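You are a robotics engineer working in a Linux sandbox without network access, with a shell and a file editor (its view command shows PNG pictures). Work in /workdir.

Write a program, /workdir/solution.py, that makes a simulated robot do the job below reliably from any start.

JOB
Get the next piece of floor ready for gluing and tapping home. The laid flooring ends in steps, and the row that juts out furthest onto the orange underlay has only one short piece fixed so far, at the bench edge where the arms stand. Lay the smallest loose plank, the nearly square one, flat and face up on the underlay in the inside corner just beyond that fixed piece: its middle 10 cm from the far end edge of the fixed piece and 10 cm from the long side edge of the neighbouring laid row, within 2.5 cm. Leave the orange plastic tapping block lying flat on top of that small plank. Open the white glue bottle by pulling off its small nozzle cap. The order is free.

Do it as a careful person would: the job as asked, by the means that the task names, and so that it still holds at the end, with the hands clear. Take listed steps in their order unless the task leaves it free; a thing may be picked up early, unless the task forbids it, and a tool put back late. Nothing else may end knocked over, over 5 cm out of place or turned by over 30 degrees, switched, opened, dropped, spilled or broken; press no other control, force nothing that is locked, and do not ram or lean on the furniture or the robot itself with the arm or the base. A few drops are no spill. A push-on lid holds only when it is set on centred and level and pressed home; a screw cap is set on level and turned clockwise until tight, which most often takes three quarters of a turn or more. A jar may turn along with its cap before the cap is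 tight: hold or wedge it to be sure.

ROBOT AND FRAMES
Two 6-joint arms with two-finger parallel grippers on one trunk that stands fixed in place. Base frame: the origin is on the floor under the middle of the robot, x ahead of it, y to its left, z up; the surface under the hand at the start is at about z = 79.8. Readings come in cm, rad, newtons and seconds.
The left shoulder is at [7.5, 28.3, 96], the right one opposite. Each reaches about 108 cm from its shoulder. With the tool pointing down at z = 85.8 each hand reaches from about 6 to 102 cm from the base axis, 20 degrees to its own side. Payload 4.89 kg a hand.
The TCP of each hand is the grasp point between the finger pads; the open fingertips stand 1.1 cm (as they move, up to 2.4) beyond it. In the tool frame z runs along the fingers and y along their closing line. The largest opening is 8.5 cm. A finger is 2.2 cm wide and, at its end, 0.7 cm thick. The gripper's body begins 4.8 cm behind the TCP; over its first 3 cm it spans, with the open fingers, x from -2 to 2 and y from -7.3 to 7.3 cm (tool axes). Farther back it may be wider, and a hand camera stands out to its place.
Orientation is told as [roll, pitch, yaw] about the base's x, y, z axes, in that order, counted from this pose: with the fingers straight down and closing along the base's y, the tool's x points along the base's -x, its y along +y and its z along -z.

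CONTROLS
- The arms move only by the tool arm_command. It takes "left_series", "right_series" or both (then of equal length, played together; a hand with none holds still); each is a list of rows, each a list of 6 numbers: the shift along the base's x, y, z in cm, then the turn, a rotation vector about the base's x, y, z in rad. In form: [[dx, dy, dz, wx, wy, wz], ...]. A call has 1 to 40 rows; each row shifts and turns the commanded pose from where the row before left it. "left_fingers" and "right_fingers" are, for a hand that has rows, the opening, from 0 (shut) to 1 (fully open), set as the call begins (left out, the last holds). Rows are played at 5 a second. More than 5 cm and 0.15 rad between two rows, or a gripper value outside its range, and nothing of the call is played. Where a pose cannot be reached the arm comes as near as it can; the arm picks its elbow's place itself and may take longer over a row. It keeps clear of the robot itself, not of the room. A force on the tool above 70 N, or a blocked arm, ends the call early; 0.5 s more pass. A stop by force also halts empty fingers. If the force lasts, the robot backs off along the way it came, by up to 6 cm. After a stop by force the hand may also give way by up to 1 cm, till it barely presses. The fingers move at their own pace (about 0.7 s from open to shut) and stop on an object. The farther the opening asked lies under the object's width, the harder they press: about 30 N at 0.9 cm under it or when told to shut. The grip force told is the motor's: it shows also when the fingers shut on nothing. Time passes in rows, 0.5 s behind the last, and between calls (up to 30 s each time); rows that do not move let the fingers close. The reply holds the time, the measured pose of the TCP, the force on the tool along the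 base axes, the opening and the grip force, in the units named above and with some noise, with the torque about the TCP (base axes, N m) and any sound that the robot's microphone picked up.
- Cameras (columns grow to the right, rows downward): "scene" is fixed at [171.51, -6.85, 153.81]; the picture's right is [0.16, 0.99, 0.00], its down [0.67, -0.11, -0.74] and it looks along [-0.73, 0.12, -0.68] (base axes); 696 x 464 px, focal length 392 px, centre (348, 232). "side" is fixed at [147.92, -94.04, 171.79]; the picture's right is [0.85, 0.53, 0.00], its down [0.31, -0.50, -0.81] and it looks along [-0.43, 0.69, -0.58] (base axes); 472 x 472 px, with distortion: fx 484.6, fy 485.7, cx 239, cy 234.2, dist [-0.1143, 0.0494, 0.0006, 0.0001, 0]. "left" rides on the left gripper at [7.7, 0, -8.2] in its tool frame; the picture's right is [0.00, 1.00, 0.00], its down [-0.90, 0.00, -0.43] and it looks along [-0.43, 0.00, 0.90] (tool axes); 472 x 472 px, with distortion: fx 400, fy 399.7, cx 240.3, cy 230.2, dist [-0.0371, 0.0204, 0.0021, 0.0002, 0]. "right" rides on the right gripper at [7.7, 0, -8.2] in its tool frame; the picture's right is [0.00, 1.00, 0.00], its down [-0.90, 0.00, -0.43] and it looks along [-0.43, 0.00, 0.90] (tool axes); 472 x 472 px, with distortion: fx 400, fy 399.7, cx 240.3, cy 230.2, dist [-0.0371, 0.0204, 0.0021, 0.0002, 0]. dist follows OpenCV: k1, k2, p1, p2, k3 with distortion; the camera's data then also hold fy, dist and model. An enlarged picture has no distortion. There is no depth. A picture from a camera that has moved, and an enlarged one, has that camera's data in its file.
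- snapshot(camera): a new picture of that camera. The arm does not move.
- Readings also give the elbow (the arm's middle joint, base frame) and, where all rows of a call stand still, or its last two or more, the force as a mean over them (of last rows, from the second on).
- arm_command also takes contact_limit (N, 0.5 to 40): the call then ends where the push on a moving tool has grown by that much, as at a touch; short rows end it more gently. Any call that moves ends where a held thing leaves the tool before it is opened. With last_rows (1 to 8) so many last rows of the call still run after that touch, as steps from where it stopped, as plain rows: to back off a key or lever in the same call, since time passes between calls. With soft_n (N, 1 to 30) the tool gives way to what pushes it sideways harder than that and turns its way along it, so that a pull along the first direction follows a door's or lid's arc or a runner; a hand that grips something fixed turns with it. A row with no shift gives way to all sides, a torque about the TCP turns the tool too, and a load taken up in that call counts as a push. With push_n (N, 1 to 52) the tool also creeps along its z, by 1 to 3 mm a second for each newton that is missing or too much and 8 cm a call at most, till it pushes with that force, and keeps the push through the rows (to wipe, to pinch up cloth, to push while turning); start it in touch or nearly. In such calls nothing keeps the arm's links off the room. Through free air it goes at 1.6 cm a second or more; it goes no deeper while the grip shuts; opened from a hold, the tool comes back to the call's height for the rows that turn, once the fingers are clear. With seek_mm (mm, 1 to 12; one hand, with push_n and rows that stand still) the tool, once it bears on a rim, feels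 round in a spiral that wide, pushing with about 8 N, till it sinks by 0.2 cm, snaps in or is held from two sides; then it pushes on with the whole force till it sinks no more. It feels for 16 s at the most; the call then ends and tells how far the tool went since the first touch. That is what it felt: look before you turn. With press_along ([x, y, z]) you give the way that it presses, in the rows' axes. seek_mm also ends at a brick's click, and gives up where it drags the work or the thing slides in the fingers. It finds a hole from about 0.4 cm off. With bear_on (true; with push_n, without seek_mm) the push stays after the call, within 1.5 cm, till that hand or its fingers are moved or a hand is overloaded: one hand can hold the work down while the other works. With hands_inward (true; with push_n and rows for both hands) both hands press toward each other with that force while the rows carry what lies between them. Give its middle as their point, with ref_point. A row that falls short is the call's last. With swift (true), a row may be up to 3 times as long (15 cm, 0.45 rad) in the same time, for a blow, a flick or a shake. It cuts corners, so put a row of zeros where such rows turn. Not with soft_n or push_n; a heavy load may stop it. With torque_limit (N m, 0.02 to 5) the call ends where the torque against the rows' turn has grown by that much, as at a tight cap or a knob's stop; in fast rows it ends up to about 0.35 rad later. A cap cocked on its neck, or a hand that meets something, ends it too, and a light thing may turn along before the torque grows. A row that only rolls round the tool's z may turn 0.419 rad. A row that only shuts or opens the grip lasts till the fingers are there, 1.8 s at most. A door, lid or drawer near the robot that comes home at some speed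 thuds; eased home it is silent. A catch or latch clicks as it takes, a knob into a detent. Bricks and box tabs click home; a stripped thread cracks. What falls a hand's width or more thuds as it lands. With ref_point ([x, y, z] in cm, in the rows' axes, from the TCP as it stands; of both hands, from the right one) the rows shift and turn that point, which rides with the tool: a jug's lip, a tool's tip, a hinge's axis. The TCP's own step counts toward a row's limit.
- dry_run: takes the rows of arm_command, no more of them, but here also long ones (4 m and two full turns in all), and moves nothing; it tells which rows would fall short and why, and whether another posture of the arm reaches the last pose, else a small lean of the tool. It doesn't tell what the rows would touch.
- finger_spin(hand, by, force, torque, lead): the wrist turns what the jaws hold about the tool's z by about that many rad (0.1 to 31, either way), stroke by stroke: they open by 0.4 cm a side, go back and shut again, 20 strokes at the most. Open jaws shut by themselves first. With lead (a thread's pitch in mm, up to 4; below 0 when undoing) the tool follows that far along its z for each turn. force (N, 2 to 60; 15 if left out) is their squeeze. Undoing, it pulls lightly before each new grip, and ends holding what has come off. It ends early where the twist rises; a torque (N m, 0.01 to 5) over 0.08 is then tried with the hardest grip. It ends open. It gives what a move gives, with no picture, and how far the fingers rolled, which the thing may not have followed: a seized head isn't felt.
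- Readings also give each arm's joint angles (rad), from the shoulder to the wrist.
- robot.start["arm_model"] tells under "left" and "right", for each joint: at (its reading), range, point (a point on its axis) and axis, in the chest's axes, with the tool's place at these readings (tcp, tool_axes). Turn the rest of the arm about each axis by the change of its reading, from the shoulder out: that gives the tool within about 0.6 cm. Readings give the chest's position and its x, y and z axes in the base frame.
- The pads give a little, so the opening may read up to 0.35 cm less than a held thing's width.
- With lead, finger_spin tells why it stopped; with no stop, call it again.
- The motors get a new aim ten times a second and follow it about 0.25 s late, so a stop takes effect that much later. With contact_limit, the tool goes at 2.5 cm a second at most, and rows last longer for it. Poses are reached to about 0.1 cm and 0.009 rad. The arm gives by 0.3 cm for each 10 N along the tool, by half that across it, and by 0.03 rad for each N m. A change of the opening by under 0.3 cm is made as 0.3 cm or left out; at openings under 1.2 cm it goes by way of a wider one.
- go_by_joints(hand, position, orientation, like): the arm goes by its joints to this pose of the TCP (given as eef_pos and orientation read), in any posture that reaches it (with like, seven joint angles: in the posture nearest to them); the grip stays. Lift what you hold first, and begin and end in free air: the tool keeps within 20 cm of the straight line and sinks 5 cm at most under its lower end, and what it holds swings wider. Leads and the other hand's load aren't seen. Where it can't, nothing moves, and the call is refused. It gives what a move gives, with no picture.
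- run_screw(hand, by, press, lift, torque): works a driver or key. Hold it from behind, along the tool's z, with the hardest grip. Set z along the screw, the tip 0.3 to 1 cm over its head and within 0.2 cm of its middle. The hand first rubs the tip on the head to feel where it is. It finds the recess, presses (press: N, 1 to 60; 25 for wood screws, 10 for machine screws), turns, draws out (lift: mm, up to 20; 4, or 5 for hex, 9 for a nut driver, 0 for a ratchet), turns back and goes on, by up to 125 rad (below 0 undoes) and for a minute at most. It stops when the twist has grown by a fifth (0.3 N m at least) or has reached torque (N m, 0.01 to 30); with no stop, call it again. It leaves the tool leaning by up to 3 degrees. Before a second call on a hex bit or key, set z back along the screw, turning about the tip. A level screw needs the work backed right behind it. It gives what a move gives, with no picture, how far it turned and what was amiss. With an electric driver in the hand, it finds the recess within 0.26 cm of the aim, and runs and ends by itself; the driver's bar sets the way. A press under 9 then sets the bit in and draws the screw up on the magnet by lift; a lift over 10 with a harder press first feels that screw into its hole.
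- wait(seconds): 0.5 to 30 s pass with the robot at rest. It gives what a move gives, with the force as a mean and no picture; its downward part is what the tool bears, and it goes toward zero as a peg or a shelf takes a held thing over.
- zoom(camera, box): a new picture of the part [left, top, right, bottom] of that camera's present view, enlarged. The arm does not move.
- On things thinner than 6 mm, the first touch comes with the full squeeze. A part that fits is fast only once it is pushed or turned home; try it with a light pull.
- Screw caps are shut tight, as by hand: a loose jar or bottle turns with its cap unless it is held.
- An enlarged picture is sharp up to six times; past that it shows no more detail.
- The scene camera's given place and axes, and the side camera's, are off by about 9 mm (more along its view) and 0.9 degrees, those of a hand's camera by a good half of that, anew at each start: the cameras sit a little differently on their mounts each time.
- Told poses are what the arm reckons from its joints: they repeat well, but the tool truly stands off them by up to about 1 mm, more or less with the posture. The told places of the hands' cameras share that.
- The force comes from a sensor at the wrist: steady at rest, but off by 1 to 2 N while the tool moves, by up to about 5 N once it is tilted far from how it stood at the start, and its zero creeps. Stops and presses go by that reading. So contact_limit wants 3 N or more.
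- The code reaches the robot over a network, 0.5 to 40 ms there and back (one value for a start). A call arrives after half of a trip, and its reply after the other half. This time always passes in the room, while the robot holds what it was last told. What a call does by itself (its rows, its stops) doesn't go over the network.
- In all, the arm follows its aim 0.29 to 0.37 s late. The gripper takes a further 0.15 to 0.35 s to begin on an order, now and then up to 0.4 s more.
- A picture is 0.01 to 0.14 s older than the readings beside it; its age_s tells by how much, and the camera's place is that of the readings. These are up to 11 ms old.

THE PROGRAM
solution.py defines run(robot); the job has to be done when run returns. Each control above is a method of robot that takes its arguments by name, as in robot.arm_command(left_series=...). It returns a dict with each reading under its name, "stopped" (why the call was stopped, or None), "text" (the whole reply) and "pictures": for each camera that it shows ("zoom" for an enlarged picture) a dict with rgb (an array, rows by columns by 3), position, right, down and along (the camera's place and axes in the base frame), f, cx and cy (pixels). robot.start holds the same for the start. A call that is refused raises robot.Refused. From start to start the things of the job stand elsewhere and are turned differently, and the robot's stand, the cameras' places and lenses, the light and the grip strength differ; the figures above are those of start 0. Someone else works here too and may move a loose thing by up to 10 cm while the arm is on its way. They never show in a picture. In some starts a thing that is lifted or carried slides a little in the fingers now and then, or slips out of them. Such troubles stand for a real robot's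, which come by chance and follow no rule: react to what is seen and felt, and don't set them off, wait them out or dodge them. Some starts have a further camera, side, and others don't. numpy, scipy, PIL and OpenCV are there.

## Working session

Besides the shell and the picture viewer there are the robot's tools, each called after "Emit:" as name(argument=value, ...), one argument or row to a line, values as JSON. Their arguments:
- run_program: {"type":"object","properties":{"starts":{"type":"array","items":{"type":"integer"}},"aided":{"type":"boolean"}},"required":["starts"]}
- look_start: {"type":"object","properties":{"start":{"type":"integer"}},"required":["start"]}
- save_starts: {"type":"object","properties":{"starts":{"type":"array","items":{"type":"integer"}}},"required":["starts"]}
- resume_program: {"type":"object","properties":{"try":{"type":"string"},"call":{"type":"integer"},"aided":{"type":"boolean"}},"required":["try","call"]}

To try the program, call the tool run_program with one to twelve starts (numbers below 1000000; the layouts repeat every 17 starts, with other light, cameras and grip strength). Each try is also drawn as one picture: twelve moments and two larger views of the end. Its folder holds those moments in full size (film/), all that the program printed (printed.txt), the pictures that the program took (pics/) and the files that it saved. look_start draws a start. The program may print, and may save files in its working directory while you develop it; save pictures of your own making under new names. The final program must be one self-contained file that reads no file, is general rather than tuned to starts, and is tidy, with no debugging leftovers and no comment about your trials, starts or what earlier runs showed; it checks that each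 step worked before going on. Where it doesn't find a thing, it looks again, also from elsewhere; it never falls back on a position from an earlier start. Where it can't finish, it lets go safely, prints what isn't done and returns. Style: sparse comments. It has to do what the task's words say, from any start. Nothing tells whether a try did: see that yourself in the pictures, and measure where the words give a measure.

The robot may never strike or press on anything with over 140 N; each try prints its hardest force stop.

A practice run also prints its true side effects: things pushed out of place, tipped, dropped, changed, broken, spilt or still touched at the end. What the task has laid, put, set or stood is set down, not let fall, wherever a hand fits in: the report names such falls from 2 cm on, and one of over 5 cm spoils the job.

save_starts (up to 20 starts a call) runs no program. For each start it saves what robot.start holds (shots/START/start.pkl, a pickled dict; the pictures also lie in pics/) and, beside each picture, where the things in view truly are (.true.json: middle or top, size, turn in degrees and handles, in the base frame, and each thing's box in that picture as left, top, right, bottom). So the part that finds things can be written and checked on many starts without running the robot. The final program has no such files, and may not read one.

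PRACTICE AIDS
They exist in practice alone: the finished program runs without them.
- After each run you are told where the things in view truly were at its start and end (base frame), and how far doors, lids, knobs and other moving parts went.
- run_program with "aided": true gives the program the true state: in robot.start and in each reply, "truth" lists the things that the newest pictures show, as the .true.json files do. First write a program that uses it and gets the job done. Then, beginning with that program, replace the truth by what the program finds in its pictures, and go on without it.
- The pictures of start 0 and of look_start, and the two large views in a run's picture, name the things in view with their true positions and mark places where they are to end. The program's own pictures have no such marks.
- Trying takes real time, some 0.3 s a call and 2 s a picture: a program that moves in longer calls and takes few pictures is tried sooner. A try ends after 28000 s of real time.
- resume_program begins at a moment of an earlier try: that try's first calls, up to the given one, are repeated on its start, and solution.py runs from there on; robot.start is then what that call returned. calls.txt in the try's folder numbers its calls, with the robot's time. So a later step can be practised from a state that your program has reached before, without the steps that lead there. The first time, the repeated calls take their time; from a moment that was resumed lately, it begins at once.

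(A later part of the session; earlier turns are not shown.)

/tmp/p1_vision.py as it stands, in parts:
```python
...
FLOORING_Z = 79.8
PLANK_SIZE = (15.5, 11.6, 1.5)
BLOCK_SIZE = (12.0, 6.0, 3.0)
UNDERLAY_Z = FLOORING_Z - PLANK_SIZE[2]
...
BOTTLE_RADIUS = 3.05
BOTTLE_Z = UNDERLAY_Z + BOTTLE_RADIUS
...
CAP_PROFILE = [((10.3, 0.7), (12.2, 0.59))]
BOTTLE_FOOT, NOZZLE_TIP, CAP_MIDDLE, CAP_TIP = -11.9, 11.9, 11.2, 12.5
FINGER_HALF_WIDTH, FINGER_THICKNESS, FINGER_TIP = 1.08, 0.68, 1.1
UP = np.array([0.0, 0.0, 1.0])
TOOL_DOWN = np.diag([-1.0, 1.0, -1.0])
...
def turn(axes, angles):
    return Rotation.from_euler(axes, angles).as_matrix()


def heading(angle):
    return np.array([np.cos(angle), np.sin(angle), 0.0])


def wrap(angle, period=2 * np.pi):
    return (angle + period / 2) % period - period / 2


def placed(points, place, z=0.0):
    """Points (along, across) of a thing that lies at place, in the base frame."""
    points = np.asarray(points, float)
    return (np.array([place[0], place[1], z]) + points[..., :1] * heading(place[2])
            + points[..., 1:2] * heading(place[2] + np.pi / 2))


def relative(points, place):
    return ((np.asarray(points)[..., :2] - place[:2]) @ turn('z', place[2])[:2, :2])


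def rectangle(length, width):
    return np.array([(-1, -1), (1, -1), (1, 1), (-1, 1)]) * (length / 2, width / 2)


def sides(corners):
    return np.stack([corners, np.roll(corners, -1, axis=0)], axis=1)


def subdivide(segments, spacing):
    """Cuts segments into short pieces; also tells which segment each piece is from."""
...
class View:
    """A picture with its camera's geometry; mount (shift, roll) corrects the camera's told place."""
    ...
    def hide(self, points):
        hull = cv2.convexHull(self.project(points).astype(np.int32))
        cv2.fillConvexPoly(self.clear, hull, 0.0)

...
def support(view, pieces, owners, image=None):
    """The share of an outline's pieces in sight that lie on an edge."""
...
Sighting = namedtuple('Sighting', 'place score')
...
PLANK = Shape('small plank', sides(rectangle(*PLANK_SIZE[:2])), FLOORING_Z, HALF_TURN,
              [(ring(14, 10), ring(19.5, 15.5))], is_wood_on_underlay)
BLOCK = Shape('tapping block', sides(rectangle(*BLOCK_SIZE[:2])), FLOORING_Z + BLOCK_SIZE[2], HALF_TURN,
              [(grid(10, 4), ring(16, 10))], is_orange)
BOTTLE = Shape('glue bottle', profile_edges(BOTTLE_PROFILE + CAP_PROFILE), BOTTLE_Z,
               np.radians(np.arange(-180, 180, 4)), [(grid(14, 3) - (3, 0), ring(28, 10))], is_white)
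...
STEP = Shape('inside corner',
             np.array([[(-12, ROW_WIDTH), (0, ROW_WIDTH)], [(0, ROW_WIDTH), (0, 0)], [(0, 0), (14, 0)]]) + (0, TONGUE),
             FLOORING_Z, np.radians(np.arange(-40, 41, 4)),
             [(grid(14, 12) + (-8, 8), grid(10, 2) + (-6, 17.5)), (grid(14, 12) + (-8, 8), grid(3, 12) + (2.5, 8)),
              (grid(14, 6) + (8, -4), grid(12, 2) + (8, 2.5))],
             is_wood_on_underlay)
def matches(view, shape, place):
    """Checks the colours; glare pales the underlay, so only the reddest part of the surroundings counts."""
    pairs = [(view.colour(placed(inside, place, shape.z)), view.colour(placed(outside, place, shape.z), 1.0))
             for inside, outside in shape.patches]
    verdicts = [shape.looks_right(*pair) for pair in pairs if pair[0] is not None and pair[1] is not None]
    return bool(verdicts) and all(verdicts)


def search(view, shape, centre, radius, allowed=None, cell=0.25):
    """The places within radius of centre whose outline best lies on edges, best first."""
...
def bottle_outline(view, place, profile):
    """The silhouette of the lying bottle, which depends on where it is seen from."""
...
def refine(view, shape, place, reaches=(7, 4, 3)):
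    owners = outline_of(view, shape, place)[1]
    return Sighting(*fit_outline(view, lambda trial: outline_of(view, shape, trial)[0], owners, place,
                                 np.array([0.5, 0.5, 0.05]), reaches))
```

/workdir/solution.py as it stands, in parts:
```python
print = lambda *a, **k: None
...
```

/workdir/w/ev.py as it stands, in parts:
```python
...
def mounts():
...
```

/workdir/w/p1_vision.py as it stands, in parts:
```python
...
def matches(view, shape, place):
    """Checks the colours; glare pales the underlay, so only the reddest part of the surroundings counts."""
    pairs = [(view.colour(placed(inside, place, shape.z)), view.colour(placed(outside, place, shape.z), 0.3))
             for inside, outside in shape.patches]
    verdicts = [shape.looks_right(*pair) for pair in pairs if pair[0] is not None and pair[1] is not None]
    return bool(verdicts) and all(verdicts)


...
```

```bash
cd /workdir; sed -i 's/place, shape.z), 0.3))/place, shape.z), 0.5))/; s/so only the reddest part of the surroundings counts/so only the redder half of the surroundings counts/' w/p1_vision.py
cat > w/p2_motion.py <<'EOF'


# ---------------------------------------------------------------- moving

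HOVER_Z = 92.0
PARKED = {'left': np.array([45, 48, 108, 0, 0, 0.0]), 'right': np.array([35, -35, 108, 0, 0, 0.0])}
FULL_OPENING = 8.5
FAST, SLOW, GENTLE = 3.5, 1.0, 0.3  # cm a row
TOUCH = 5.0  # N


class Trouble(Exception):
    """A step did not go as it should."""


def tool_axes(pose):
    return turn('xyz', pose[3:]) @ TOOL_DOWN


def fingertip(opening):
    """How far the fingertips stand beyond the TCP."""
    return np.interp(opening, (1.6, 4.0, 5.9, 7.3, FULL_OPENING), (2.42, 2.25, 1.92, 1.55, FINGER_TIP))


def at_height(pose, z):
    return np.r_[pose[:2], z, pose[3:]]


def rows_between(start, end, count):
    poses = np.linspace(start, end, count + 1)
    turns = Rotation.from_euler('xyz', poses[:, 3:])
    return np.c_[np.diff(poses[:, :3], axis=0), (turns[1:] * turns[:-1].inv()).as_rotvec()]


def steady_rows(shift, step, yaw=0.0):
    count = int(max(np.linalg.norm(shift) / step, abs(yaw) / 0.03)) + 1
    return np.tile(np.r_[shift, 0, 0, yaw] / count, (count, 1))


def still(count):
    return np.zeros((count, 6))


class Arms:
    """Moves the hands. A pose is the TCP's (x, y, z, roll, pitch, yaw)."""

    def __init__(self, robot):
        self.robot, self.reading = robot, robot.start

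    def pose(self, hand):
        return np.r_[self.reading[f'{hand}_eef_pos'], self.reading[f'{hand}_orientation']]

    def force(self, hand):
        return np.array(self.reading[f'{hand}_ft_force'])

    def opening(self, hand):
        return self.reading[f'{hand}_opening']

    def play(self, rows, **options):
        """Plays each hand's rows; tells why they were stopped, if they were."""
        for first in range(0, max(map(len, rows.values())), 40):
            series = {f'{hand}_series': rows[hand][first:first + 40].tolist() for hand in rows}
            self.reading = self.robot.arm_command(**series, **options)
            if self.reading['stopped']:
                break
        return self.reading['stopped']

    def go(self, poses, step=FAST):
        """Takes the hands through free air to their poses, and lets them come to rest."""
        changes = np.array([pose - self.pose(hand) for hand, pose in poses.items()])
        count = int(max(np.linalg.norm(changes[:, :3], axis=1).max() / step,
                        abs(changes[:, 3:]).sum(axis=1).max() / 0.12)) + 1
        stopped = self.play({hand: np.r_[rows_between(self.pose(hand), pose, count), still(2)]
                             for hand, pose in poses.items()})
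        if stopped:
            raise Trouble(f'a move was stopped: {stopped}')
        if any(np.linalg.norm((pose - self.pose(hand))[:3]) > 0.6 for hand, pose in poses.items()):
            raise Trouble('a pose is out of reach')

    def shift(self, shifts, step=SLOW, **options):
        count = max(len(steady_rows(shift, step)) for shift in shifts.values())
        return self.play({hand: np.tile(np.r_[shift, 0, 0, 0] / count, (count, 1)) for hand, shift in shifts.items()},
                         **options)

    def lower(self, hands, depth):
        """Lowers the hands by depth at most; tells whether they touched something."""
        return bool(self.shift({hand: -depth * UP for hand in hands}, GENTLE, contact_limit=TOUCH))

    def rise(self, *hands):
        low = {hand: (HOVER_Z - self.pose(hand)[2]) * UP for hand in hands if self.pose(hand)[2] < HOVER_Z - 1}
        if low:
            self.shift(low, 2 * SLOW)

    def set_opening(self, hand, opening):
        self.play({hand: still(4)}, **{f'{hand}_fingers': opening / FULL_OPENING})

    def park(self, hand):
        self.rise(hand)
        if np.linalg.norm(self.pose(hand) - PARKED[hand]) > 1:
            self.go({hand: PARKED[hand]})

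    def reaches(self, hand, *poses):
        """Whether the hand can go through these poses, one after the other."""
        path = [self.pose(hand), *poses]
        rows = np.concatenate([rows_between(a, b, 4) for a, b in zip(path, path[1:])])
        return 'fall short' not in self.robot.dry_run(**{f'{hand}_series': rows.tolist()})['text']


# ---------------------------------------------------------------- looking

CAMERA_PLACE, CAMERA_AXIS = np.array([7.7, 0, -8.2]), np.array([-0.43, 0, 0.90])
# Points of the bench that the hands look at together, which between them cover the reach.
SURVEY = [{'left': (42, 24), 'right': (40, -45)}, {'left': (76, 18), 'right': (40, -15)},
          {'left': (50, 0), 'right': (60, -40)}]
# Distance, pitch and added yaw of the looks at one thing.
CLOSE_LOOKS = [(28, 0.3, 0.0), (38, 0.3, 0.0), (32, 0.05, 0.5), (32, 0.4, -0.5)]
SEEN, SURE = 0.6, 0.75


def looking_pose(point, distance, pitch, yaw):
    pose = np.array([point[0], point[1], FLOORING_Z, 0, pitch, yaw])
    pose[:3] -= tool_axes(pose) @ (CAMERA_PLACE + distance * CAMERA_AXIS)
    return pose


def middle_of(shape, place):
    return placed((2, 7) if shape is STEP else (0, 0), place)


class Eyes:
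    """Finds things with the hand cameras, and keeps where each was last seen."""

    def __init__(self, arms):
        self.arms = arms
        self.mounts, self.places = {}, {}

    def snapshot(self, hand):
        picture = self.arms.robot.snapshot(camera=hand)['pictures'][hand]
        return picture, self.arms.pose(hand), self.arms.opening(hand)

    def view(self, hand, shot=None):
        picture, pose, opening = shot or self.snapshot(hand)
        view = View(picture, self.mounts[hand])
        inner, tip = opening / 2 - 0.15, fingertip(opening) + 0.2
        finger = np.array([(x, inner + y, z) for x in (-1.3, 1.3)
                           for y, z in ((0, tip), (1.2, tip), (2.4, tip - 1.8), (3.9, -4.8), (0, -4.8))])
        for side in (1, -1):
            view.hide(pose[:3] + finger * (1, side, 1) @ tool_axes(pose).T)
        return view

    def calibrate(self, hand, shots):
        _, pose, opening = shots[-1]
        mount, quality = calibrate_mount([shot[0] for shot in shots], pose[:3], tool_axes(pose), opening)
        self.mounts[hand] = mount if quality > 0.8 else np.zeros(4)

    def survey(self, shapes, pitch=0.25):
        """Looks the bench over from high up."""
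        shots = {hand: [] for hand in PARKED}
        for hand in ('right', 'left'):
            self.arms.rise(hand)
            self.arms.set_opening(hand, FULL_OPENING)
        for points in SURVEY:
            self.arms.go({hand: looking_pose(point, 50, pitch, 0) for hand, point in points.items()})
            for hand in points:
                shots[hand].append(self.snapshot(hand))
        for hand in shots.keys() - self.mounts.keys():
            self.calibrate(hand, shots[hand])
        views = [(self.view(hand, shot), points[hand]) for hand in shots for shot, points in zip(shots[hand], SURVEY)]
        for shape in shapes:
            found = [self.best(view, shape, point, 32) for view, point in views]
            best = max(found, key=lambda sighting: sighting.score)
            if best.score > SEEN:
                self.places[shape.name] = best.place

    def best(self, view, shape, centre, radius):
        found = [sighting for sighting in search(view, shape, centre, radius) if self.possible(shape, sighting.place)]
        if not found:
            return Sighting(None, 0.0)
        fit = refine(view, shape, found[0].place)
        return Sighting(fit.place, (2 * found[0].score + fit.score) / 3)

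    def possible(self, shape, place):
        """The small plank's own corner looks much like the step."""
        if shape is not STEP or PLANK.name not in self.places:
            return True
        return np.linalg.norm(placed((-8, 8), place)[:2] - self.places[PLANK.name][:2]) > 8

    def look_closely(self, hand, shape):
        for distance, pitch, yaw in CLOSE_LOOKS:
            for _ in range(3):
                guess = self.places[shape.name]
                pose = looking_pose(middle_of(shape, guess), distance, pitch, yaw)
                if not self.arms.reaches(hand, pose):
                    break
                self.arms.go({hand: pose})
                sighting = self.best(self.view(hand), shape, guess, 14)
                if sighting.score < SURE:
                    break
                self.places[shape.name] = sighting.place
                if np.linalg.norm((sighting.place - guess)[:2]) < 3:
                    return sighting.place
        return None

    def locate(self, hand, shape):
        """Where the thing lies now, by a close look with this hand; the other hand is parked."""
        for pitch in (None, 0.25, 0.0):
            if pitch is not None:
                self.survey([shape], pitch)
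            self.arms.park(OTHER[hand])
            self.arms.rise(hand)
            place = self.look_closely(hand, shape) if shape.name in self.places else None
            if place is not None:
                return place
        raise Trouble(f'the {shape.name} is not to be found')
EOF
cat > w/p3_job.py <<'EOF'


# ---------------------------------------------------------------- the job

GOAL = (10.0, 10.0)  # the plank's middle, from the inside corner
GOAL_TOLERANCE = 1.8
PINCH_OPENING, PINCH_FORCE, PINCH_SPAN, PLANK_LIFT = 5.9, 20.0, 17.7, 2.3
# Each hand's place along the plank when it touches its end, its pitch, and its TCP's height when it touches down.
PINCH = {'left': (9.3, 0.245, 2.12), 'right': (-8.95, -0.035, 1.92)}
FINGER_ROOM = 1.25
# Half sizes of the carried plank and of the fingers at its ends.
CARRIED = np.array([(7.75, 6.5), (11.0, 4.5)])
# Where along the bottle the hand holds it, with its roll and pitch; the later ones reach farther.
BOTTLE_HOLDS = [(-5.0, 0.0, -0.17), (-7.0, 0.15, -0.3), (-8.5, 0.28, -0.42)]
CAP_PITCH, CAP_OPENING, CAP_PULL = 0.21, 4.25, 4.5
TRIES = 5


def pinch_poses(place, gap, height):
    return {hand: np.r_[placed((along + np.sign(along) * gap, 0), place, UNDERLAY_Z + low + height), 0, pitch, place[2]]
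            for hand, (along, pitch, low) in PINCH.items()}


def clearance(route, obstacles):
    """The least gap between the carried plank and the obstacles' points along a route of places."""
    gaps = []
    for start, end in zip(route, route[1:]):
        for place in np.linspace(start, end, 16):
            gaps.append((abs(relative(obstacles, place))[:, None] - CARRIED).max(axis=2).min())
    return min(gaps)


def plan_route(start, goal, obstacles):
    """The route over one waypoint that keeps clear of the obstacles, and its clearance."""
    routes = [np.array([start, start + (goal - start) * (u, v, 0.5), goal])
              for u in np.linspace(0, 1, 13) for v in np.linspace(0, 1, 9)]

    def merit(route):
        length = np.linalg.norm(np.diff(route[:, :2], axis=0), axis=1).sum()
        return min(clearance(route, obstacles), 2.5) - 0.02 * length

    best = max(routes, key=merit)
    return best, clearance(best, obstacles)


def footprint(size, place):
    return placed(subdivide(sides(rectangle(*size)), 0.7)[0][:, 0], place)


class Job:
    def __init__(self, robot):
        self.arms = Arms(robot)
        self.eyes = Eyes(self.arms)
        self.corner = None

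    def goal(self):
        if self.corner is None:
            self.corner = self.eyes.locate('left', STEP)
        return np.r_[placed(GOAL, self.corner)[:2], self.corner[2]]

    def let_go(self):
        """Sets down whatever is held, frees the hands and parks them."""
        arms = self.arms
        for hand in ('right', 'left'):
            if arms.reading[f'{hand}_finger_force'] > 8 and arms.opening(hand) > 0.5:
                arms.lower([hand], arms.pose(hand)[2] - UNDERLAY_Z)
                arms.set_opening(hand, min(arms.opening(hand) + 2.5, FULL_OPENING))
        arms.rise('left', 'right')
        for hand in ('right', 'left'):
            arms.set_opening(hand, FULL_OPENING)
            arms.park(hand)

    # The plank is wider than a hand opens, so it is pinched end to end between both hands.

    def plank_is_laid(self):
        goal = self.goal()
        return np.linalg.norm((self.eyes.locate('left', PLANK) - goal)[:2]) < GOAL_TOLERANCE

    def route_for_plank(self):
        """A low route to the goal, moving the block aside if need be, and the height to carry at."""
        start = self.eyes.places[PLANK.name].copy()
        goal = self.goal() + np.r_[FINGER_ROOM * heading(self.corner[2])]
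        start[2] = goal[2] + wrap(start[2] - goal[2], np.pi)
        bottle = footprint((2 * CAP_TIP, 2 * BOTTLE_RADIUS), self.eyes.places[BOTTLE.name])
        block = footprint(BLOCK_SIZE[:2], self.eyes.places[BLOCK.name])
        route, gap = plan_route(start, goal, np.r_[bottle, block])
        return route, gap

    def lay_plank(self):
        route, gap = self.route_for_plank()
        if gap < 1.2:
            self.move_block(np.r_[placed((-6, -18), self.corner)[:2], self.corner[2]])
            self.eyes.locate('left', PLANK)
            route, gap = self.route_for_plank()
        self.pinch_plank(route[0])
        self.carry_plank(route)
        self.release_plank(route[-1])

    def pinch_plank(self, place):
        arms, along = self.arms, heading(place[2])
        for hand, pose in pinch_poses(place, 1.2, 0).items():
            arms.set_opening(hand, PINCH_OPENING)
            if hand == 'right':
                arms.go({hand: at_height(pose, HOVER_Z + 4) - (0, 22, 0, 0, 0, 0)})
            arms.go({hand: at_height(pose, HOVER_Z)})
        arms.go(pinch_poses(place, 1.2, 5.2), 2 * SLOW)
        arms.lower(PINCH, 6.0)
        height = arms.pose('right')[2] - pinch_poses(place, 0, 0)['right'][2]
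        if height > 0.8:
            raise Trouble('the fingers came down on something beside the plank')
        arms.shift({hand: 0.35 * UP for hand in PINCH})
        if not arms.shift({'left': -2.4 * along, 'right': 2.4 * along}, GENTLE, contact_limit=8):
            raise Trouble('the plank is not between the hands')
        arms.play({hand: still(6) for hand in PINCH}, push_n=PINCH_FORCE, hands_inward=True)
        self.check_pinch()

    def check_pinch(self):
        span = (self.arms.pose('left') - self.arms.pose('right'))[:3]
        squeeze = (self.arms.force('left') - self.arms.force('right')) @ span / np.linalg.norm(span) / 2
        if squeeze < 8 or abs(np.linalg.norm(span) - PINCH_SPAN) > 1.2:
            raise Trouble('the plank is not held')

    def carry_plank(self, route):
        arms = self.arms
        arms.shift({hand: PLANK_LIFT * UP for hand in PINCH}, 2 * GENTLE)
        self.check_pinch()
        for start, end in zip(route, route[1:]):
            legs = int(np.linalg.norm((end - start)[:2]) / 8) + 1
            change = (end - start) / legs
            for _ in range(legs):
                rows = steady_rows(np.r_[change[:2], 0], SLOW, change[2])
                middle = (arms.pose('left') - arms.pose('right'))[:3] / 2
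                arms.play({hand: rows for hand in PINCH}, ref_point=middle.tolist())
                self.check_pinch()
        arms.lower(PINCH, PLANK_LIFT + 0.4)

    def release_plank(self, place):
        """Lets go, and slides the plank into the room that the near fingers took."""
        arms, along = self.arms, heading(place[2])
        arms.shift({'left': 0.6 * along, 'right': -0.6 * along}, GENTLE)
        arms.rise('right')
        arms.shift({'left': -(FINGER_ROOM + 0.3) * along}, GENTLE, contact_limit=10)
        arms.shift({'left': 1.2 * along}, GENTLE)
        arms.rise('left')
        self.eyes.places[PLANK.name] = self.goal()
        arms.park('right')
        arms.set_opening('left', FULL_OPENING)

    # The block is taken across its width by the right hand.

    def block_is_on_plank(self):
        block = self.eyes.locate('right', BLOCK)
        corners = relative(placed(rectangle(*BLOCK_SIZE[:2]), block), self.eyes.places[PLANK.name])
        return bool((abs(corners) < np.array(PLANK_SIZE[:2]) / 2 + 0.3).all())

    def put_block_on_plank(self):
        self.move_block(self.eyes.places[PLANK.name])

    def move_block(self, target):
        arms = self.arms
        place = self.eyes.locate('right', BLOCK)
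        grasp = np.r_[place[:2], BLOCK.z + 3.0, 0, 0, wrap(place[2], np.pi)]
        arms.go({'right': at_height(grasp, HOVER_Z)})
        arms.go({'right': grasp}, 2 * SLOW)
        arms.lower(['right'], grasp[2] - FINGER_TIP - UNDERLAY_Z + 0.4)
        ground = arms.pose('right')[2] - FINGER_TIP
        if ground > FLOORING_Z + 1:
            raise Trouble('the fingers came down on the block')
        arms.shift({'right': 1.3 * UP})
        arms.set_opening('right', 0)
        self.check_block()
        arms.shift({'right': (FLOORING_Z + 1.3 - ground) * UP}, 2 * GENTLE)
        self.check_block()
        over = np.r_[target[:2], arms.pose('right')[2], 0, 0, wrap(target[2], np.pi)]
        try:
            arms.go({'right': over}, 1.5 * SLOW)
            self.check_block()
            if not arms.lower(['right'], 2.2):
                raise Trouble('there is nothing under the block')
        finally:
            self.eyes.places[BLOCK.name] = arms.pose('right')[[0, 1, 5]]
        arms.shift({'right': 0.1 * UP})
        arms.set_opening('right', FULL_OPENING)
        arms.rise('right')

    def check_block(self):
        if abs(self.arms.opening('right') - BLOCK_SIZE[1]) > 0.7:
            raise Trouble('the block is not held')

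    # The right hand holds the bottle where it lies while the left pulls the cap off.

    def cap_is_off(self):
        place = self.eyes.locate('left', BOTTLE)
        self.arms.go({'left': self.over_cap(place)})
        return self.look_at_cap(place)[1] < 0.5

    @staticmethod
    def over_cap(place):
        return np.r_[placed((CAP_MIDDLE, 0), place, HOVER_Z - 3), 0, CAP_PITCH, place[2]]

    def look_at_cap(self, place):
        """The bottle's place by a look from right over its neck, and how well a cap fits in there."""
        view = self.eyes.view('left')
        place = refine(view, BOTTLE, place, (14, 8, 4)).place
        return place, support(view, *bottle_outline(view, place, CAP_PROFILE))

    def hold_bottle(self, place):
        arms = self.arms
        holds = [np.r_[placed((along, 0), place, BOTTLE_Z + 0.25), roll, pitch, place[2]]
                 for along, roll, pitch in BOTTLE_HOLDS]
        hold = next((pose for pose in holds if arms.reaches('right', at_height(pose, HOVER_Z), pose)), None)
        if hold is None:
            raise Trouble('the bottle is out of reach')
        arms.go({'right': at_height(hold, HOVER_Z)})
        arms.go({'right': at_height(hold, hold[2] + 5)}, 2 * SLOW)
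        if arms.lower(['right'], 5):
            raise Trouble('the fingers came down on the bottle')
        arms.set_opening('right', 2 * BOTTLE_RADIUS - 0.3)
        if arms.reading['right_finger_force'] < 8:
            raise Trouble('the bottle is not held')

    def pull_cap(self):
        arms = self.arms
        place = self.eyes.places[BOTTLE.name]
        self.hold_bottle(place)
        place = self.eyes.places[BOTTLE.name] = self.look_at_cap(place)[0]
        along = heading(place[2])
        grasp = np.r_[placed((CAP_MIDDLE + 0.45, 0), place, BOTTLE_Z + 1.3), 0, CAP_PITCH, place[2]]
        arms.set_opening('left', CAP_OPENING)
        arms.go({'left': at_height(grasp, grasp[2] + 3.5)}, SLOW)
        if arms.lower(['left'], 3.5):
            raise Trouble('the fingers came down on the cap')
        arms.set_opening('left', 0)
        self.check_cap()
        arms.shift({'left': CAP_PULL * along}, GENTLE)
        self.check_cap()
        arms.shift({'left': 1.5 * along})
        arms.lower(['left'], grasp[2] - UNDERLAY_Z)
        arms.set_opening('left', CAP_OPENING)
        arms.set_opening('right', FULL_OPENING)
        arms.rise('left', 'right')
        arms.park('right')
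        arms.set_opening('left', FULL_OPENING)

    def check_cap(self):
        if not 1.1 < self.arms.opening('left') < 2.2:
            raise Trouble('the cap is not held')

    def ensure(self, is_done, do):
        """Does a step till a look shows that it is done; tells whether it is."""
        for tries_left in range(TRIES, -1, -1):
            try:
                if is_done():
                    return True
                if tries_left:
                    do()
            except Trouble as trouble:
                print(f'Trouble: {trouble}.')
                self.let_go()
        return False


def run(robot):
    job = Job(robot)
    job.eyes.survey([PLANK, BLOCK, BOTTLE, STEP])
    laid = job.ensure(job.plank_is_laid, job.lay_plank)
    topped = laid and job.ensure(job.block_is_on_plank, job.put_block_on_plank)
    opened = job.ensure(job.cap_is_off, job.pull_cap)
    job.let_go()
    print(laid, topped, opened)
EOF
sed -i "s/^FULL_OPENING = 8.5/OTHER = {'left': 'right', 'right': 'left'}\nFULL_OPENING = 8.5/" w/p2_motion.py
cat > w/dev.py <<'EOF'


# dev logging
import traceback
_run = run
_log = []
def _w(*a): _log.append(' '.join(str(x) for x in a))
np.set_printoptions(precision=2, suppress=True, linewidth=200)

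class _Spy:
    def __init__(s, r): s.r = r; s.start = r.start; s.n = 0; s.T = {}; s.t = 0; s.Refused = r.Refused; s.note(r.start)
    def note(s, out):
        for t in out.get('truth') or []:
            if t['name'] in ('short plank', 'tapping block', 'floor glue bottle', 'nozzle cap'):
                v = np.r_[t['centre'], t['yaw'], t['tilt']]
                o = s.T.get(t['name'])
                if o is None or np.linalg.norm(v[:3] - o[:3]) > 0.25 or abs(wrap(v[3] - o[3], 360)) > 2 or abs(v[4]-o[4])>1:
                    _w('   TRUTH', t['name'], v); s.T[t['name']] = v
    def __getattr__(s, name):
        def f(**k):
            out = getattr(s.r, name)(**k); s.n += 1
            if name == 'arm_command':
                hs = [h for h in ('left', 'right') if h + '_series' in k]
                o = {a: b for a, b in k.items() if not a.endswith('series') and a != 'ref_point'}
                _w(s.n, 't', out['t'], o or '', *[f"{h[0].upper()} {np.array(out[h+'_eef_pos'])} {np.array(out[h+'_orientation'])} F{np.array(out[h+'_ft_force'])} o{out[h+'_opening']}/{out[h+'_finger_force']}" for h in hs],
                   ('STOP ' + out['stopped'][:90]) if out['stopped'] else '', *[l for l in out['text'].split('\n') if l.startswith('heard')])
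            elif name == 'dry_run':
                if 'every row is in reach' not in out['text']: _w(s.n, name, out['text'][:300])
            else: _w(s.n, name, k)
            s.note(out)
            return out
        return f

def _trace(cls, name):
    g = getattr(cls, name)
    def f(self, *a, **k):
        try: out = g(self, *a, **k)
        except Trouble as e: _w('  >', name, 'TROUBLE', e); raise
        _w('  >', name, *[x.name if isinstance(x, Shape) else x for x in a if isinstance(x, (Shape, str))], '' if out is None else str(out).replace('\n', ''))
        return out
    setattr(cls, name, f)
for _n in ('best', 'locate'): _trace(Eyes, _n)
for _n in [n for n in vars(Job) if not n.startswith(('_', 'check', 'goal', 'over_')) and callable(getattr(Job, n)) and not isinstance(vars(Job)[n], staticmethod)]: _trace(Job, _n)
_cal = calibrate_mount
def calibrate_mount(*a):
    out = _cal(*a); _w('  > mount', out); return out

def run(robot):
    try: _run(_Spy(robot))
    except Exception: _w(traceback.format_exc()); print(traceback.format_exc()[-600:])
    finally: open('log.txt', 'w').write('\n'.join(_log))
EOF
cat > w/build.sh <<'EOF'
#!/bin/bash
cd /workdir
if [ "$1" = final ]; then cat w/p1_vision.py w/p2_motion.py w/p3_job.py > solution.py; else cat w/p1_vision.py w/p2_motion.py w/p3_job.py w/dev.py $1 > solution.py; fi
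python3 -c "import ast;ast.parse(open('solution.py').read())" && wc -l solution.py
EOF
chmod +x w/build.sh; w/build.sh
```

```text
871 solution.py
```

Emit:
run_program(
  starts=[0],
  aided=true,
)

```text
start 0: the program ran to its end; ended at 201 s after 114 calls; force stops 0; side effects: none; picture: runs/009_start0/film.png
truly, at the start (base frame, cm): short plank middle [35.3, 21.3, 79.0], turned 180.0 degrees; next row top [94.8, 4.0, 78.3], turned -90.0 degrees; tapping block middle [42.6, -5.3, 81.3], turned -137.0 degrees; floor glue bottle middle [75.0, 22.8, 81.3], turned -73.0 degrees; full plank middle [70.5, 44.2, 82.0], turned -82.0 degrees; full plank middle [70.1, 43.3, 80.5], turned -83.0 degrees; full plank middle [69.7, 42.4, 79.0], turned -83.0 degrees; nozzle cap middle [85.7, 26.1, 81.3], turned -73.0 degrees
truly, at the end (base frame, cm): short plank middle [58.8, 4.9, 79.0], turned 179.0 degrees; next row top [94.8, 4.0, 78.3], turned -90.0 degrees; tapping block middle [58.6, 4.9, 81.3], turned -91.0 degrees; floor glue bottle middle [75.0, 22.9, 81.3], turned -73.0 degrees; full plank middle [70.5, 44.2, 82.0], turned -82.0 degrees; full plank middle [70.1, 43.3, 80.5], turned -83.0 degrees; full plank middle [69.7, 42.4, 79.0], turned -83.0 degrees
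Trouble: the fingers came down on the block.
True True True
```

```bash
cd /workdir; cut -c1-250 runs/009_start0/log.txt
```

```text
   TRUTH short plank [ 35.3  21.3  79.  180.    0. ]
   TRUTH tapping block [  42.6   -5.3   81.3 -137.     0. ]
   TRUTH floor glue bottle [ 75.   22.8  81.3 -73.   90. ]
   TRUTH nozzle cap [ 85.7  26.1  81.3 -73.   90. ]
1 t 1.5 {'right_fingers': 1.0} R [ 55.18 -10.   113.06] [ 0. -0.  0.] F[0. 0. 0.] o8.51/0.0 
2 t 3.0 {'left_fingers': 1.0} L [ 51.38  33.61 105.95] [0. 0. 0.] F[ 0.1  0.2 -0.1] o8.51/0.0 
3 t 6.6  L [ 37.62  23.99 118.92] [-0.    0.25  0.  ] F[-0.1  0.1  0.7] o8.51/0.1 R [ 35.73 -45.05 118.86] [-0.    0.25 -0.  ] F[ 0.   0.4 -0.4] o8.51/0.0 
4 snapshot {'camera': 'left'}
5 snapshot {'camera': 'right'}
6 t 9.7  L [ 71.74  18.02 118.93] [-0.    0.25  0.  ] F[-0.4  0.1  0.8] o8.51/0.0 R [ 35.72 -14.99 118.8 ] [0.   0.25 0.  ] F[-0.1 -0.1 -0.2] o8.51/0.1 
7 snapshot {'camera': 'left'}
8 snapshot {'camera': 'right'}
9 t 12.8  L [ 45.76   0.01 118.77] [0.   0.25 0.  ] F[0.  0.  0.7] o8.51/0.0 R [ 55.73 -40.04 118.89] [0.   0.25 0.  ] F[-0.2  0.3 -0.3] o8.51/0.1 
10 snapshot {'camera': 'left'}
11 snapshot {'camera': 'right'}
  > mount (array([-0.28, -0.28,  0.75, -0.01]), np.float64(0.9629629629629629))
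  > mount (array([ 0.16, -0.25,  0.39, -0.  ]), np.float64(0.9537037037037037))
  > best small plank Sighting(place=array([35.12, 21.34,  0.  ]), score=np.float64(0.9342423135584051))
  > best small plank Sighting(place=array([68.44, 26.27, -1.47]), score=np.float64(0.7056400583247946))
  > best small plank Sighting(place=array([34.75, 20.21,  0.15]), score=np.float64(0.7565200160248112))
  > best small plank Sighting(place=None, score=0.0)
  > best small plank Sighting(place=array([30.13,  2.06, -1.57]), score=np.float64(0.47727847580957894))
  > best small plank Sighting(place=None, score=0.0)
  > best tapping block Sighting(place=array([45.01, 17.68, -1.61]), score=np.float64(0.566741148630778))
  > best tapping block Sighting(place=array([94.51, 10.57, -0.2 ]), score=np.float64(0.7681196574811583))
  > best tapping block Sighting(place=array([42.52, -5.18, -0.81]), score=np.float64(0.9884887536366781))
  > best tapping block Sighting(place=array([ 44.49, -27.55,  -1.58]), score=np.float64(0.38918668031692505))
  > best tapping block Sighting(place=array([42.66, -5.39, -0.82]), score=np.float64(0.9921844800313314))
  > best tapping block Sighting(place=array([ 45.75, -27.17,  -1.58]), score=np.float64(0.3902149200439453))
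  > best glue bottle Sighting(place=array([22.22, 23.19, -1.4 ]), score=np.float64(0.58787579826577))
  > best glue bottle Sighting(place=array([74.93, 22.94,  0.3 ]), score=np.float64(0.9967976013819376))
  > best glue bottle Sighting(place=array([46.87, 18.23, -1.33]), score=np.float64(0.5313942899033199))
  > best glue bottle Sighting(place=None, score=0.0)
  > best glue bottle Sighting(place=array([21.46,  0.05, -1.57]), score=np.float64(0.7336921856655337))
  > best glue bottle Sighting(place=None, score=0.0)
  > best inside corner Sighting(place=array([48.41, -4.44,  0.01]), score=np.float64(0.8028650314776927))
  > best inside corner Sighting(place=None, score=0.0)
  > best inside corner Sighting(place=array([48.44, -4.79,  0.01]), score=np.float64(0.9507514433143965))
  > best inside corner Sighting(place=None, score=0.0)
  > best inside corner Sighting(place=array([48.72, -5.43,  0.03]), score=np.float64(0.8885133959888633))
  > best inside corner Sighting(place=None, score=0.0)
12 t 20.4  R [ 35.02 -35.   107.99] [-0. -0.  0.] F[0.1 0.3 0.1] o8.51/0.1 
14 t 22.9  L [51.2   2.27 97.39] [0.  0.3 0. ] F[-0.5  0.   0.7] o8.51/0.0 
15 snapshot {'camera': 'left'}
  > best inside corner Sighting(place=array([48.27, -5.19, -0.02]), score=np.float64(0.9750047423481162))
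  > locate left inside corner [48.27 -5.19 -0.02]
17 t 25.5  L [35.99 21.28 97.3 ] [ 0.   0.3 -0. ] F[-0.2 -0.3  0.7] o8.51/0.1 
18 snapshot {'camera': 'left'}
  > best small plank Sighting(place=array([35.23, 21.24,  0.  ]), score=np.float64(0.8575131869075273))
  > locate left small plank [35.23 21.24  0.  ]
  > plank_is_laid False
  > route_for_plank (array([[35.23, 21.24,  0.  ],       [41.35, 15.01, -0.01],       [59.69,  4.61, -0.02]]), np.float64(2.443362246949171))
19 t 27.6 {'left_fingers': 0.6941176470588236} L [36.   21.27 97.3 ] [ 0.   0.3 -0. ] F[ 0.  -0.3  0.6] o5.91/0.1 
20 t 29.5  L [45.79 21.27 92.01] [0.   0.25 0.01] F[-0.7  0.1  0.7] o5.91/0.1 
21 t 31.4 {'right_fingers': 0.6941176470588236} R [ 35.05 -35.   108.  ] [-0. -0.  0.] F[0.7 0.4 0.1] o5.91/0.0 
22 t 34.8  R [25.01 -0.78 95.98] [ 0.   -0.04  0.  ] F[ 0.3 -0.4 -0.3] o5.91/0.1 
23 t 37.3  R [25.08 21.19 92.03] [ 0.   -0.04  0.  ] F[ 0.2 -0.5  0.4] o5.91/0.2 
24 t 39.2  L [45.71 21.26 85.61] [-0.    0.24  0.  ] F[ 0.1 -0.2  0.8] o5.91/0.1 R [25.08 21.2  85.38] [ 0.   -0.04  0.  ] F[-0.1  0.   0.2] o5.91/0.1 
25 t 43.7 {'contact_limit': 5.0} L [45.7  21.27 80.4 ] [0.   0.24 0.  ] F[ 0.1 -0.5  1.7] o5.91/0.3 R [25.12 21.25 80.23] [ 0.   -0.04  0.  ] F[0.2 0.3 0.6] o5.91/0.6 STOP stopped in row 20 (left hand): the force on the tool changed by as much as was
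26 t 44.7  L [45.7  21.27 80.71] [0.   0.24 0.  ] F[-0.5 -0.3  0.2] o5.91/0.1 R [25.11 21.24 80.57] [ 0.   -0.04  0.  ] F[ 0.2  0.1 -0.4] o5.91/0.2 
27 t 46.9 {'contact_limit': 8} L [44.25 21.3  80.9 ] [0.   0.24 0.  ] F[ 1.3 -0.1  3.1] o5.97/0.3 R [26.63 21.19 80.53] [ 0.   -0.03  0.  ] F[-1.1  0.4 -0.3] o5.91/0.0 STOP stopped in row 9 (right hand): the force on the tool changed by as much as wa
28 t 48.8 {'push_n': 20.0, 'hands_inward': True} L [44.24 21.34 80.97] [0.   0.22 0.  ] F[19.6  0.6  0.4] o5.97/1.1 R [26.68 21.26 80.56] [ 0.   -0.02  0.  ] F[-20.3  -0.7   0.1] o5.91/0.0 
  > pinch_plank 
29 t 50.3  L [44.2  21.29 83.26] [-0.    0.22  0.  ] F[20.  -0.3  0.2] o5.97/0.7 R [26.65 21.19 82.72] [-0.   -0.02  0.  ] F[-20.1   0.1  -2.2] o5.91/0.1 
   TRUTH short plank [  35.5   21.3   81.3 -180.     1. ]
30 t 52.0  L [47.22 18.25 83.32] [0.   0.22 0.  ] F[20.  -0.2  0.5] o5.97/1.0 R [29.68 18.12 82.75] [-0.   -0.02  0.  ] F[-20.5   0.7  -2. ] o5.91/0.1 
   TRUTH short plank [  38.5   18.2   81.3 -180.     1. ]
31 t 54.1  L [50.27 15.05 83.27] [ 0.    0.22 -0.  ] F[19.5  0.7  0.5] o5.97/0.7 R [32.73 15.03 82.74] [-0.   -0.01 -0.  ] F[-19.6  -0.1  -1.8] o5.91/0.0 
   TRUTH short plank [ 41.6  15.1  81.3 180.    1. ]
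32 t 56.4  L [56.34 11.61 83.32] [ 0.    0.22 -0.01] F[19.5  0.2  0.5] o5.97/0.4 R [38.81 11.7  82.69] [ 0.   -0.02 -0.01] F[-20.1  -0.1  -1.7] o5.91/0.0 
   TRUTH short plank [ 47.6  11.7  81.3 180.    1. ]
33 t 58.7  L [62.47  8.16 83.28] [ 0.    0.22 -0.01] F[20.4 -0.4  0.6] o5.97/0.9 R [44.94  8.23 82.63] [-0.   -0.02 -0.01] F[-20.9   0.4  -2.2] o5.91/0.1 
   TRUTH short plank [ 53.8   8.2  81.3 180.    1. ]
34 t 61.0  L [68.49  4.73 83.26] [ 0.    0.22 -0.01] F[19.8 -0.2  0.6] o5.97/1.2 R [50.95  4.83 82.69] [-0.   -0.02 -0.01] F[-20.3  -0.2  -2.5] o5.91/0.1 
   TRUTH short plank [ 59.8   4.8  81.3 179.    1. ]
35 t 63.6 {'contact_limit': 5.0} L [68.56  4.72 81.21] [ 0.    0.22 -0.01] F[ 1.3 -0.2 -0.2] o5.91/0.1 R [50.99  4.89 80.59] [-0.   -0.02 -0.01] F[-1.5 -0.1  0.3] o5.91/0.1 STOP stopped in row 10 (right hand): the force on the tool changed by as much
   TRUTH short plank [ 59.8   4.8  79.1 179.    1. ]
  > carry_plank 
36 t 64.9  L [69.11  4.68 81.18] [ 0.    0.22 -0.01] F[-0.4 -0.2  0.7] o5.91/0.1 R [50.41  4.86 80.59] [-0.   -0.02 -0.01] F[ 0.4  0.2 -0.2] o5.91/0.1 
37 t 66.8  R [50.42  4.9  91.97] [-0.   -0.02 -0.01] F[ 0.2  0.  -0.5] o5.91/0.1 
38 t 68.7 {'contact_limit': 10} L [67.56  4.76 81.23] [ 0.    0.22 -0.01] F[ 0.5 -0.3  0.6] o5.91/0.1 
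   TRUTH short plank [ 58.8   4.9  79.  179.    0. ]
39 t 70.4  L [68.77  4.68 81.26] [ 0.    0.22 -0.01] F[-0.8 -0.3  0.6] o5.91/0.0 
40 t 72.3  L [68.76  4.68 92.02] [ 0.    0.22 -0.01] F[-0.4 -0.3  0.3] o5.91/0.0 
41 t 76.3  R [ 34.95 -34.97 107.97] [ 0.  0. -0.] F[0.  0.2 0.1] o5.91/0.0 
42 t 78.2 {'left_fingers': 1.0} L [68.78  4.72 91.99] [ 0.    0.22 -0.01] F[-0.3 -0.1  0. ] o8.51/0.1 
  > release_plank 
  > lay_plank 
44 t 80.1  L [59.28  4.7  97.23] [0.  0.3 0. ] F[-0.3  0.2  0.4] o8.51/0.1 
45 snapshot {'camera': 'left'}
  > best small plank Sighting(place=array([58.53,  4.85, -0.01]), score=np.float64(0.943070250328141))
  > locate left small plank [58.53  4.85 -0.01]
  > plank_is_laid True
  > ensure True
46 t 84.1  L [ 44.99  47.89 108.04] [-0. -0.  0.] F[ 0.1 -0.3 -0.2] o8.51/0.1 
48 t 87.2  R [43.53 -5.41 97.34] [0.   0.3  0.01] F[-0.3  0.  -0.7] o5.91/0.1 
49 snapshot {'camera': 'right'}
  > best tapping block Sighting(place=array([42.62, -5.36, -0.82]), score=np.float64(0.9939104318618774))
  > locate right tapping block [42.62 -5.36 -0.82]
  > block_is_on_plank False
51 t 88.6  R [43.55 -5.33 97.35] [ 0.   0.3 -0. ] F[-0.5 -0.6 -0.6] o5.91/0.1 
52 snapshot {'camera': 'right'}
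  > best tapping block Sighting(place=array([42.62, -5.37, -0.82]), score=np.float64(0.9774531523386637))
  > locate right tapping block [42.62 -5.37 -0.82]
53 t 91.8  R [42.66 -5.35 92.  ] [-0.   -0.   -0.81] F[0.2 0.1 0. ] o5.91/0.1 
54 t 93.7  R [42.56 -5.43 85.86] [-0.   -0.   -0.81] F[ 0.1 -0.3  0.2] o5.91/0.1 
55 t 95.6 {'contact_limit': 5.0} R [42.67 -5.37 84.5 ] [-0.   -0.   -0.81] F[-0.8 -0.1  0.9] o5.97/0.8 STOP stopped in row 7 (right hand): the force on the tool changed by as much as was asked; the 
  > move_block TROUBLE the fingers came down on the block
  > put_block_on_plank TROUBLE the fingers came down on the block
56 t 97.2  R [42.61 -5.36 92.11] [ 0.   -0.   -0.81] F[ 0.2  0.1 -0.1] o5.91/0.1 
57 t 99.1 {'right_fingers': 1.0} R [42.61 -5.36 92.06] [ 0.   -0.   -0.81] F[ 0.2  0.1 -0.4] o8.51/0.1 
58 t 102.2  R [ 34.99 -34.96 107.94] [ 0.    0.01 -0.  ] F[-0.2  0.3 -0.2] o8.51/0.0 
59 t 103.7 {'left_fingers': 1.0} L [ 44.99  47.9  108.04] [-0. -0.  0.] F[-0.2 -0.7  0.1] o8.51/0.0 
  > let_go 
61 t 106.8  R [43.51 -5.38 97.33] [-0.   0.3  0. ] F[-0.1 -0.1 -0.2] o8.51/0.0 
62 snapshot {'camera': 'right'}
  > best tapping block Sighting(place=array([42.64, -5.36, -0.82]), score=np.float64(0.9840108553568522))
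  > locate right tapping block [42.64 -5.36 -0.82]
  > block_is_on_plank False
64 t 108.2  R [43.52 -5.38 97.34] [ 0.    0.31 -0.01] F[ 0.   0.3 -0.4] o8.51/0.0 
65 snapshot {'camera': 'right'}
  > best tapping block Sighting(place=array([42.64, -5.34, -0.81]), score=np.float64(0.9944424629211426))
  > locate right tapping block [42.64 -5.34 -0.81]
66 t 111.4  R [42.63 -5.33 92.03] [ 0.01 -0.   -0.81] F[0.2 0.3 0.4] o8.51/0.0 
67 t 113.3  R [42.62 -5.39 85.83] [-0.   -0.01 -0.81] F[-0.3  0.1  0.3] o8.51/0.1 
68 t 117.6 {'contact_limit': 5.0} R [42.58 -5.38 80.89] [ 0.   -0.01 -0.81] F[-0.5 -0.5  1.1] o8.51/0.5 STOP stopped in row 19 (right hand): the force on the tool changed by as much as was asked; the
69 t 118.7  R [42.58 -5.39 82.16] [-0.   -0.01 -0.81] F[ 0.3  0.1 -0.2] o8.51/0.0 
70 t 120.8 {'right_fingers': 0.0} R [42.58 -5.38 82.19] [-0.   -0.01 -0.81] F[0.3 0.6 0.1] o6.01/29.9 
71 t 122.1  R [42.55 -5.39 83.5 ] [-0.   -0.01 -0.81] F[ 0.1  0.2 -2.5] o6.01/29.7 
   TRUTH tapping block [  42.5   -5.4   82.6 -137.     0. ]
72 t 125.8  R [58.57  4.87 83.49] [-0.    0.01 -0.02] F[ 0.1  0.  -2.6] o6.01/29.8 
   TRUTH tapping block [ 58.5   4.9  82.6 -91.    1. ]
73 t 127.8 {'contact_limit': 5.0} R [58.61  4.88 82.24] [-0.    0.   -0.02] F[-0.2  0.2 -0.6] o6.01/29.8 STOP stopped in row 7 (right hand): the force on the tool changed by as much as was asked; the 
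   TRUTH tapping block [ 58.6   4.9  81.3 -91.    0. ]
74 t 128.7  R [58.62  4.89 82.23] [-0.   -0.   -0.02] F[ 0.4  0.5 -2.1] o6.01/29.6 
75 t 130.8 {'right_fingers': 1.0} R [58.62  4.9  82.27] [ 0.    0.   -0.01] F[0.4 0.  0.4] o8.51/0.1 
76 t 132.6  R [58.59  4.9  92.05] [ 0.    0.   -0.01] F[-0.1 -0.1  0. ] o8.51/0.0 
  > move_block 
  > put_block_on_plank 
78 t 134.3  R [59.48  4.82 97.31] [ 0.   0.3 -0. ] F[ 0.6  0.1 -0.6] o8.51/0.0 
79 snapshot {'camera': 'right'}
  > best tapping block Sighting(place=array([58.56,  4.84, -0.01]), score=np.float64(1.0))
  > locate right tapping block [58.56  4.84 -0.01]
  > block_is_on_plank True
  > ensure True
80 t 138.3  R [ 34.98 -34.82 107.94] [-0.01  0.    0.  ] F[-0.3  0.8  0.1] o8.51/0.1 
82 t 141.8  L [75.77 22.94 97.36] [-0.   0.3  0. ] F[-0.7  0.   0.8] o8.51/0.1 
83 snapshot {'camera': 'left'}
  > best glue bottle Sighting(place=array([74.94, 22.86,  0.3 ]), score=np.float64(0.9961740573247274))
  > locate left glue bottle [74.94 22.86  0.3 ]
84 t 143.8  L [85.74 26.16 89.01] [0.   0.22 0.3 ] F[-0.8 -0.5  0.4] o8.51/0.0 
85 snapshot {'camera': 'left'}
  > look_at_cap (array([75.  , 22.77,  0.3 ]), np.float64(1.0))
  > cap_is_off False
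87 t 149.0  R [70.19 21.28 91.93] [ 0.   -0.17  0.3 ] F[-0.2 -0.4  0. ] o8.51/0.0 
88 t 150.7  R [70.13 21.41 86.64] [ 0.   -0.17  0.3 ] F[0.3 0.  0.5] o8.51/0.1 
89 t 154.8 {'contact_limit': 5.0} R [70.16 21.41 81.72] [ 0.   -0.17  0.3 ] F[0.  0.1 0.3] o8.51/0.0 
90 t 157.1 {'right_fingers': 0.6823529411764706} R [70.16 21.38 81.72] [ 0.   -0.17  0.3 ] F[0.  0.1 0.6] o6.01/17.7 
  > hold_bottle 
91 snapshot {'camera': 'left'}
  > look_at_cap (array([74.99, 22.81,  0.29]), np.float64(1.0))
92 t 159.3 {'left_fingers': 0.5} L [85.72 26.13 89.02] [0.   0.22 0.3 ] F[-0.6 -0.2  0.2] o4.22/0.0 
93 t 161.0  L [86.12 26.17 86.12] [-0.    0.21  0.29] F[-0.5 -0.4  0.6] o4.22/0.0 
94 t 164.1 {'contact_limit': 5.0} L [86.13 26.15 82.68] [-0.    0.21  0.29] F[-0.2 -0.1  0.5] o4.22/0.0 
95 t 166.4 {'left_fingers': 0.0} L [86.13 26.17 82.69] [-0.    0.21  0.29] F[-0.7  0.8  0.4] o1.58/29.9 
96 t 170.3  L [90.45 27.51 82.71] [-0.    0.21  0.29] F[-0.4 -0.3  0.1] o1.58/29.2  heard: pop
   TRUTH nozzle cap [ 90.   27.4  81.3 -73.   90. ]
97 t 171.4  L [91.86 27.9  82.63] [-0.    0.21  0.29] F[-0.4 -0.2  0.3] o1.58/29.9 
   TRUTH nozzle cap [ 91.4  27.8  81.2 -73.   90. ]
98 t 173.8 {'contact_limit': 5.0} L [91.88 27.9  80.91] [-0.    0.21  0.29] F[ 0.1 -0.2  0.8] o1.58/30.2 STOP stopped in row 9 (left hand): the force on the tool changed by as much as was asked; the c
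   TRUTH nozzle cap [ 91.5  27.8  79.5 -73.   90. ]
99 t 175.9 {'left_fingers': 0.5} L [91.88 27.9  80.91] [-0.    0.21  0.29] F[-0.3 -0.2  0. ] o4.22/0.0 
   TRUTH nozzle cap [ 91.4  27.7  79.  -75.   95. ]
100 t 178.1 {'right_fingers': 1.0} R [70.17 21.38 81.72] [ 0.   -0.17  0.3 ] F[-0.4  0.2  0.8] o8.51/0.0 
101 t 179.4  L [91.68 27.94 85.46] [-0.01  0.2   0.29] F[-0.5 -0.2 -0.2] o4.29/0.0 R [70.18 21.37 86.8 ] [ 0.   -0.17  0.3 ] F[ 0.  -0.8  0.1] o8.51/0.0 
102 t 180.7  R [70.16 21.36 91.98] [ 0.   -0.17  0.3 ] F[-0.3  0.1  0.8] o8.51/0.0 
103 t 185.8  R [ 34.95 -34.96 107.93] [0. 0. 0.] F[-0.1  0.8 -0.2] o8.51/0.1 
104 t 187.9 {'left_fingers': 1.0} L [91.67 27.95 85.44] [-0.01  0.2   0.29] F[-0.3  0.   0. ] o8.51/0.0 
  > pull_cap 
105 t 189.0  L [91.5  27.97 87.04] [-0.01  0.2   0.29] F[ 0.   0.1 -0.5] o8.51/0.0 
107 t 191.4  L [75.91 22.77 97.33] [0.01 0.29 0.  ] F[ 0.  -0.2  0. ] o8.51/0.1 
108 snapshot {'camera': 'left'}
  > best glue bottle Sighting(place=array([74.97, 22.9 ,  0.3 ]), score=np.float64(0.975821057955424))
  > locate left glue bottle [74.97 22.9   0.3 ]
109 t 193.4  L [85.64 26.24 89.01] [-0.    0.21  0.29] F[0. 0. 0.] o8.51/0.1 
110 snapshot {'camera': 'left'}
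  > look_at_cap (array([75.  , 22.82,  0.3 ]), np.float64(0.0))
  > cap_is_off True
  > ensure True
111 t 194.6  L [85.63 26.24 91.95] [-0.    0.21  0.29] F[-0.1  0.2  0. ] o8.51/0.0 
112 t 196.1 {'right_fingers': 1.0} R [ 34.96 -34.98 107.95] [0. 0. 0.] F[ 0.1  0.5 -0.1] o8.51/0.0 
113 t 197.6 {'left_fingers': 1.0} L [85.63 26.24 91.94] [-0.    0.21  0.29] F[-0.2  0.3 -0.1] o8.51/0.0 
114 t 201.5  L [ 45.07  47.91 108.05] [-0.    0.01  0.  ] F[ 0.1 -0.8 -0.7] o8.51/0.0 
  > let_go 
```

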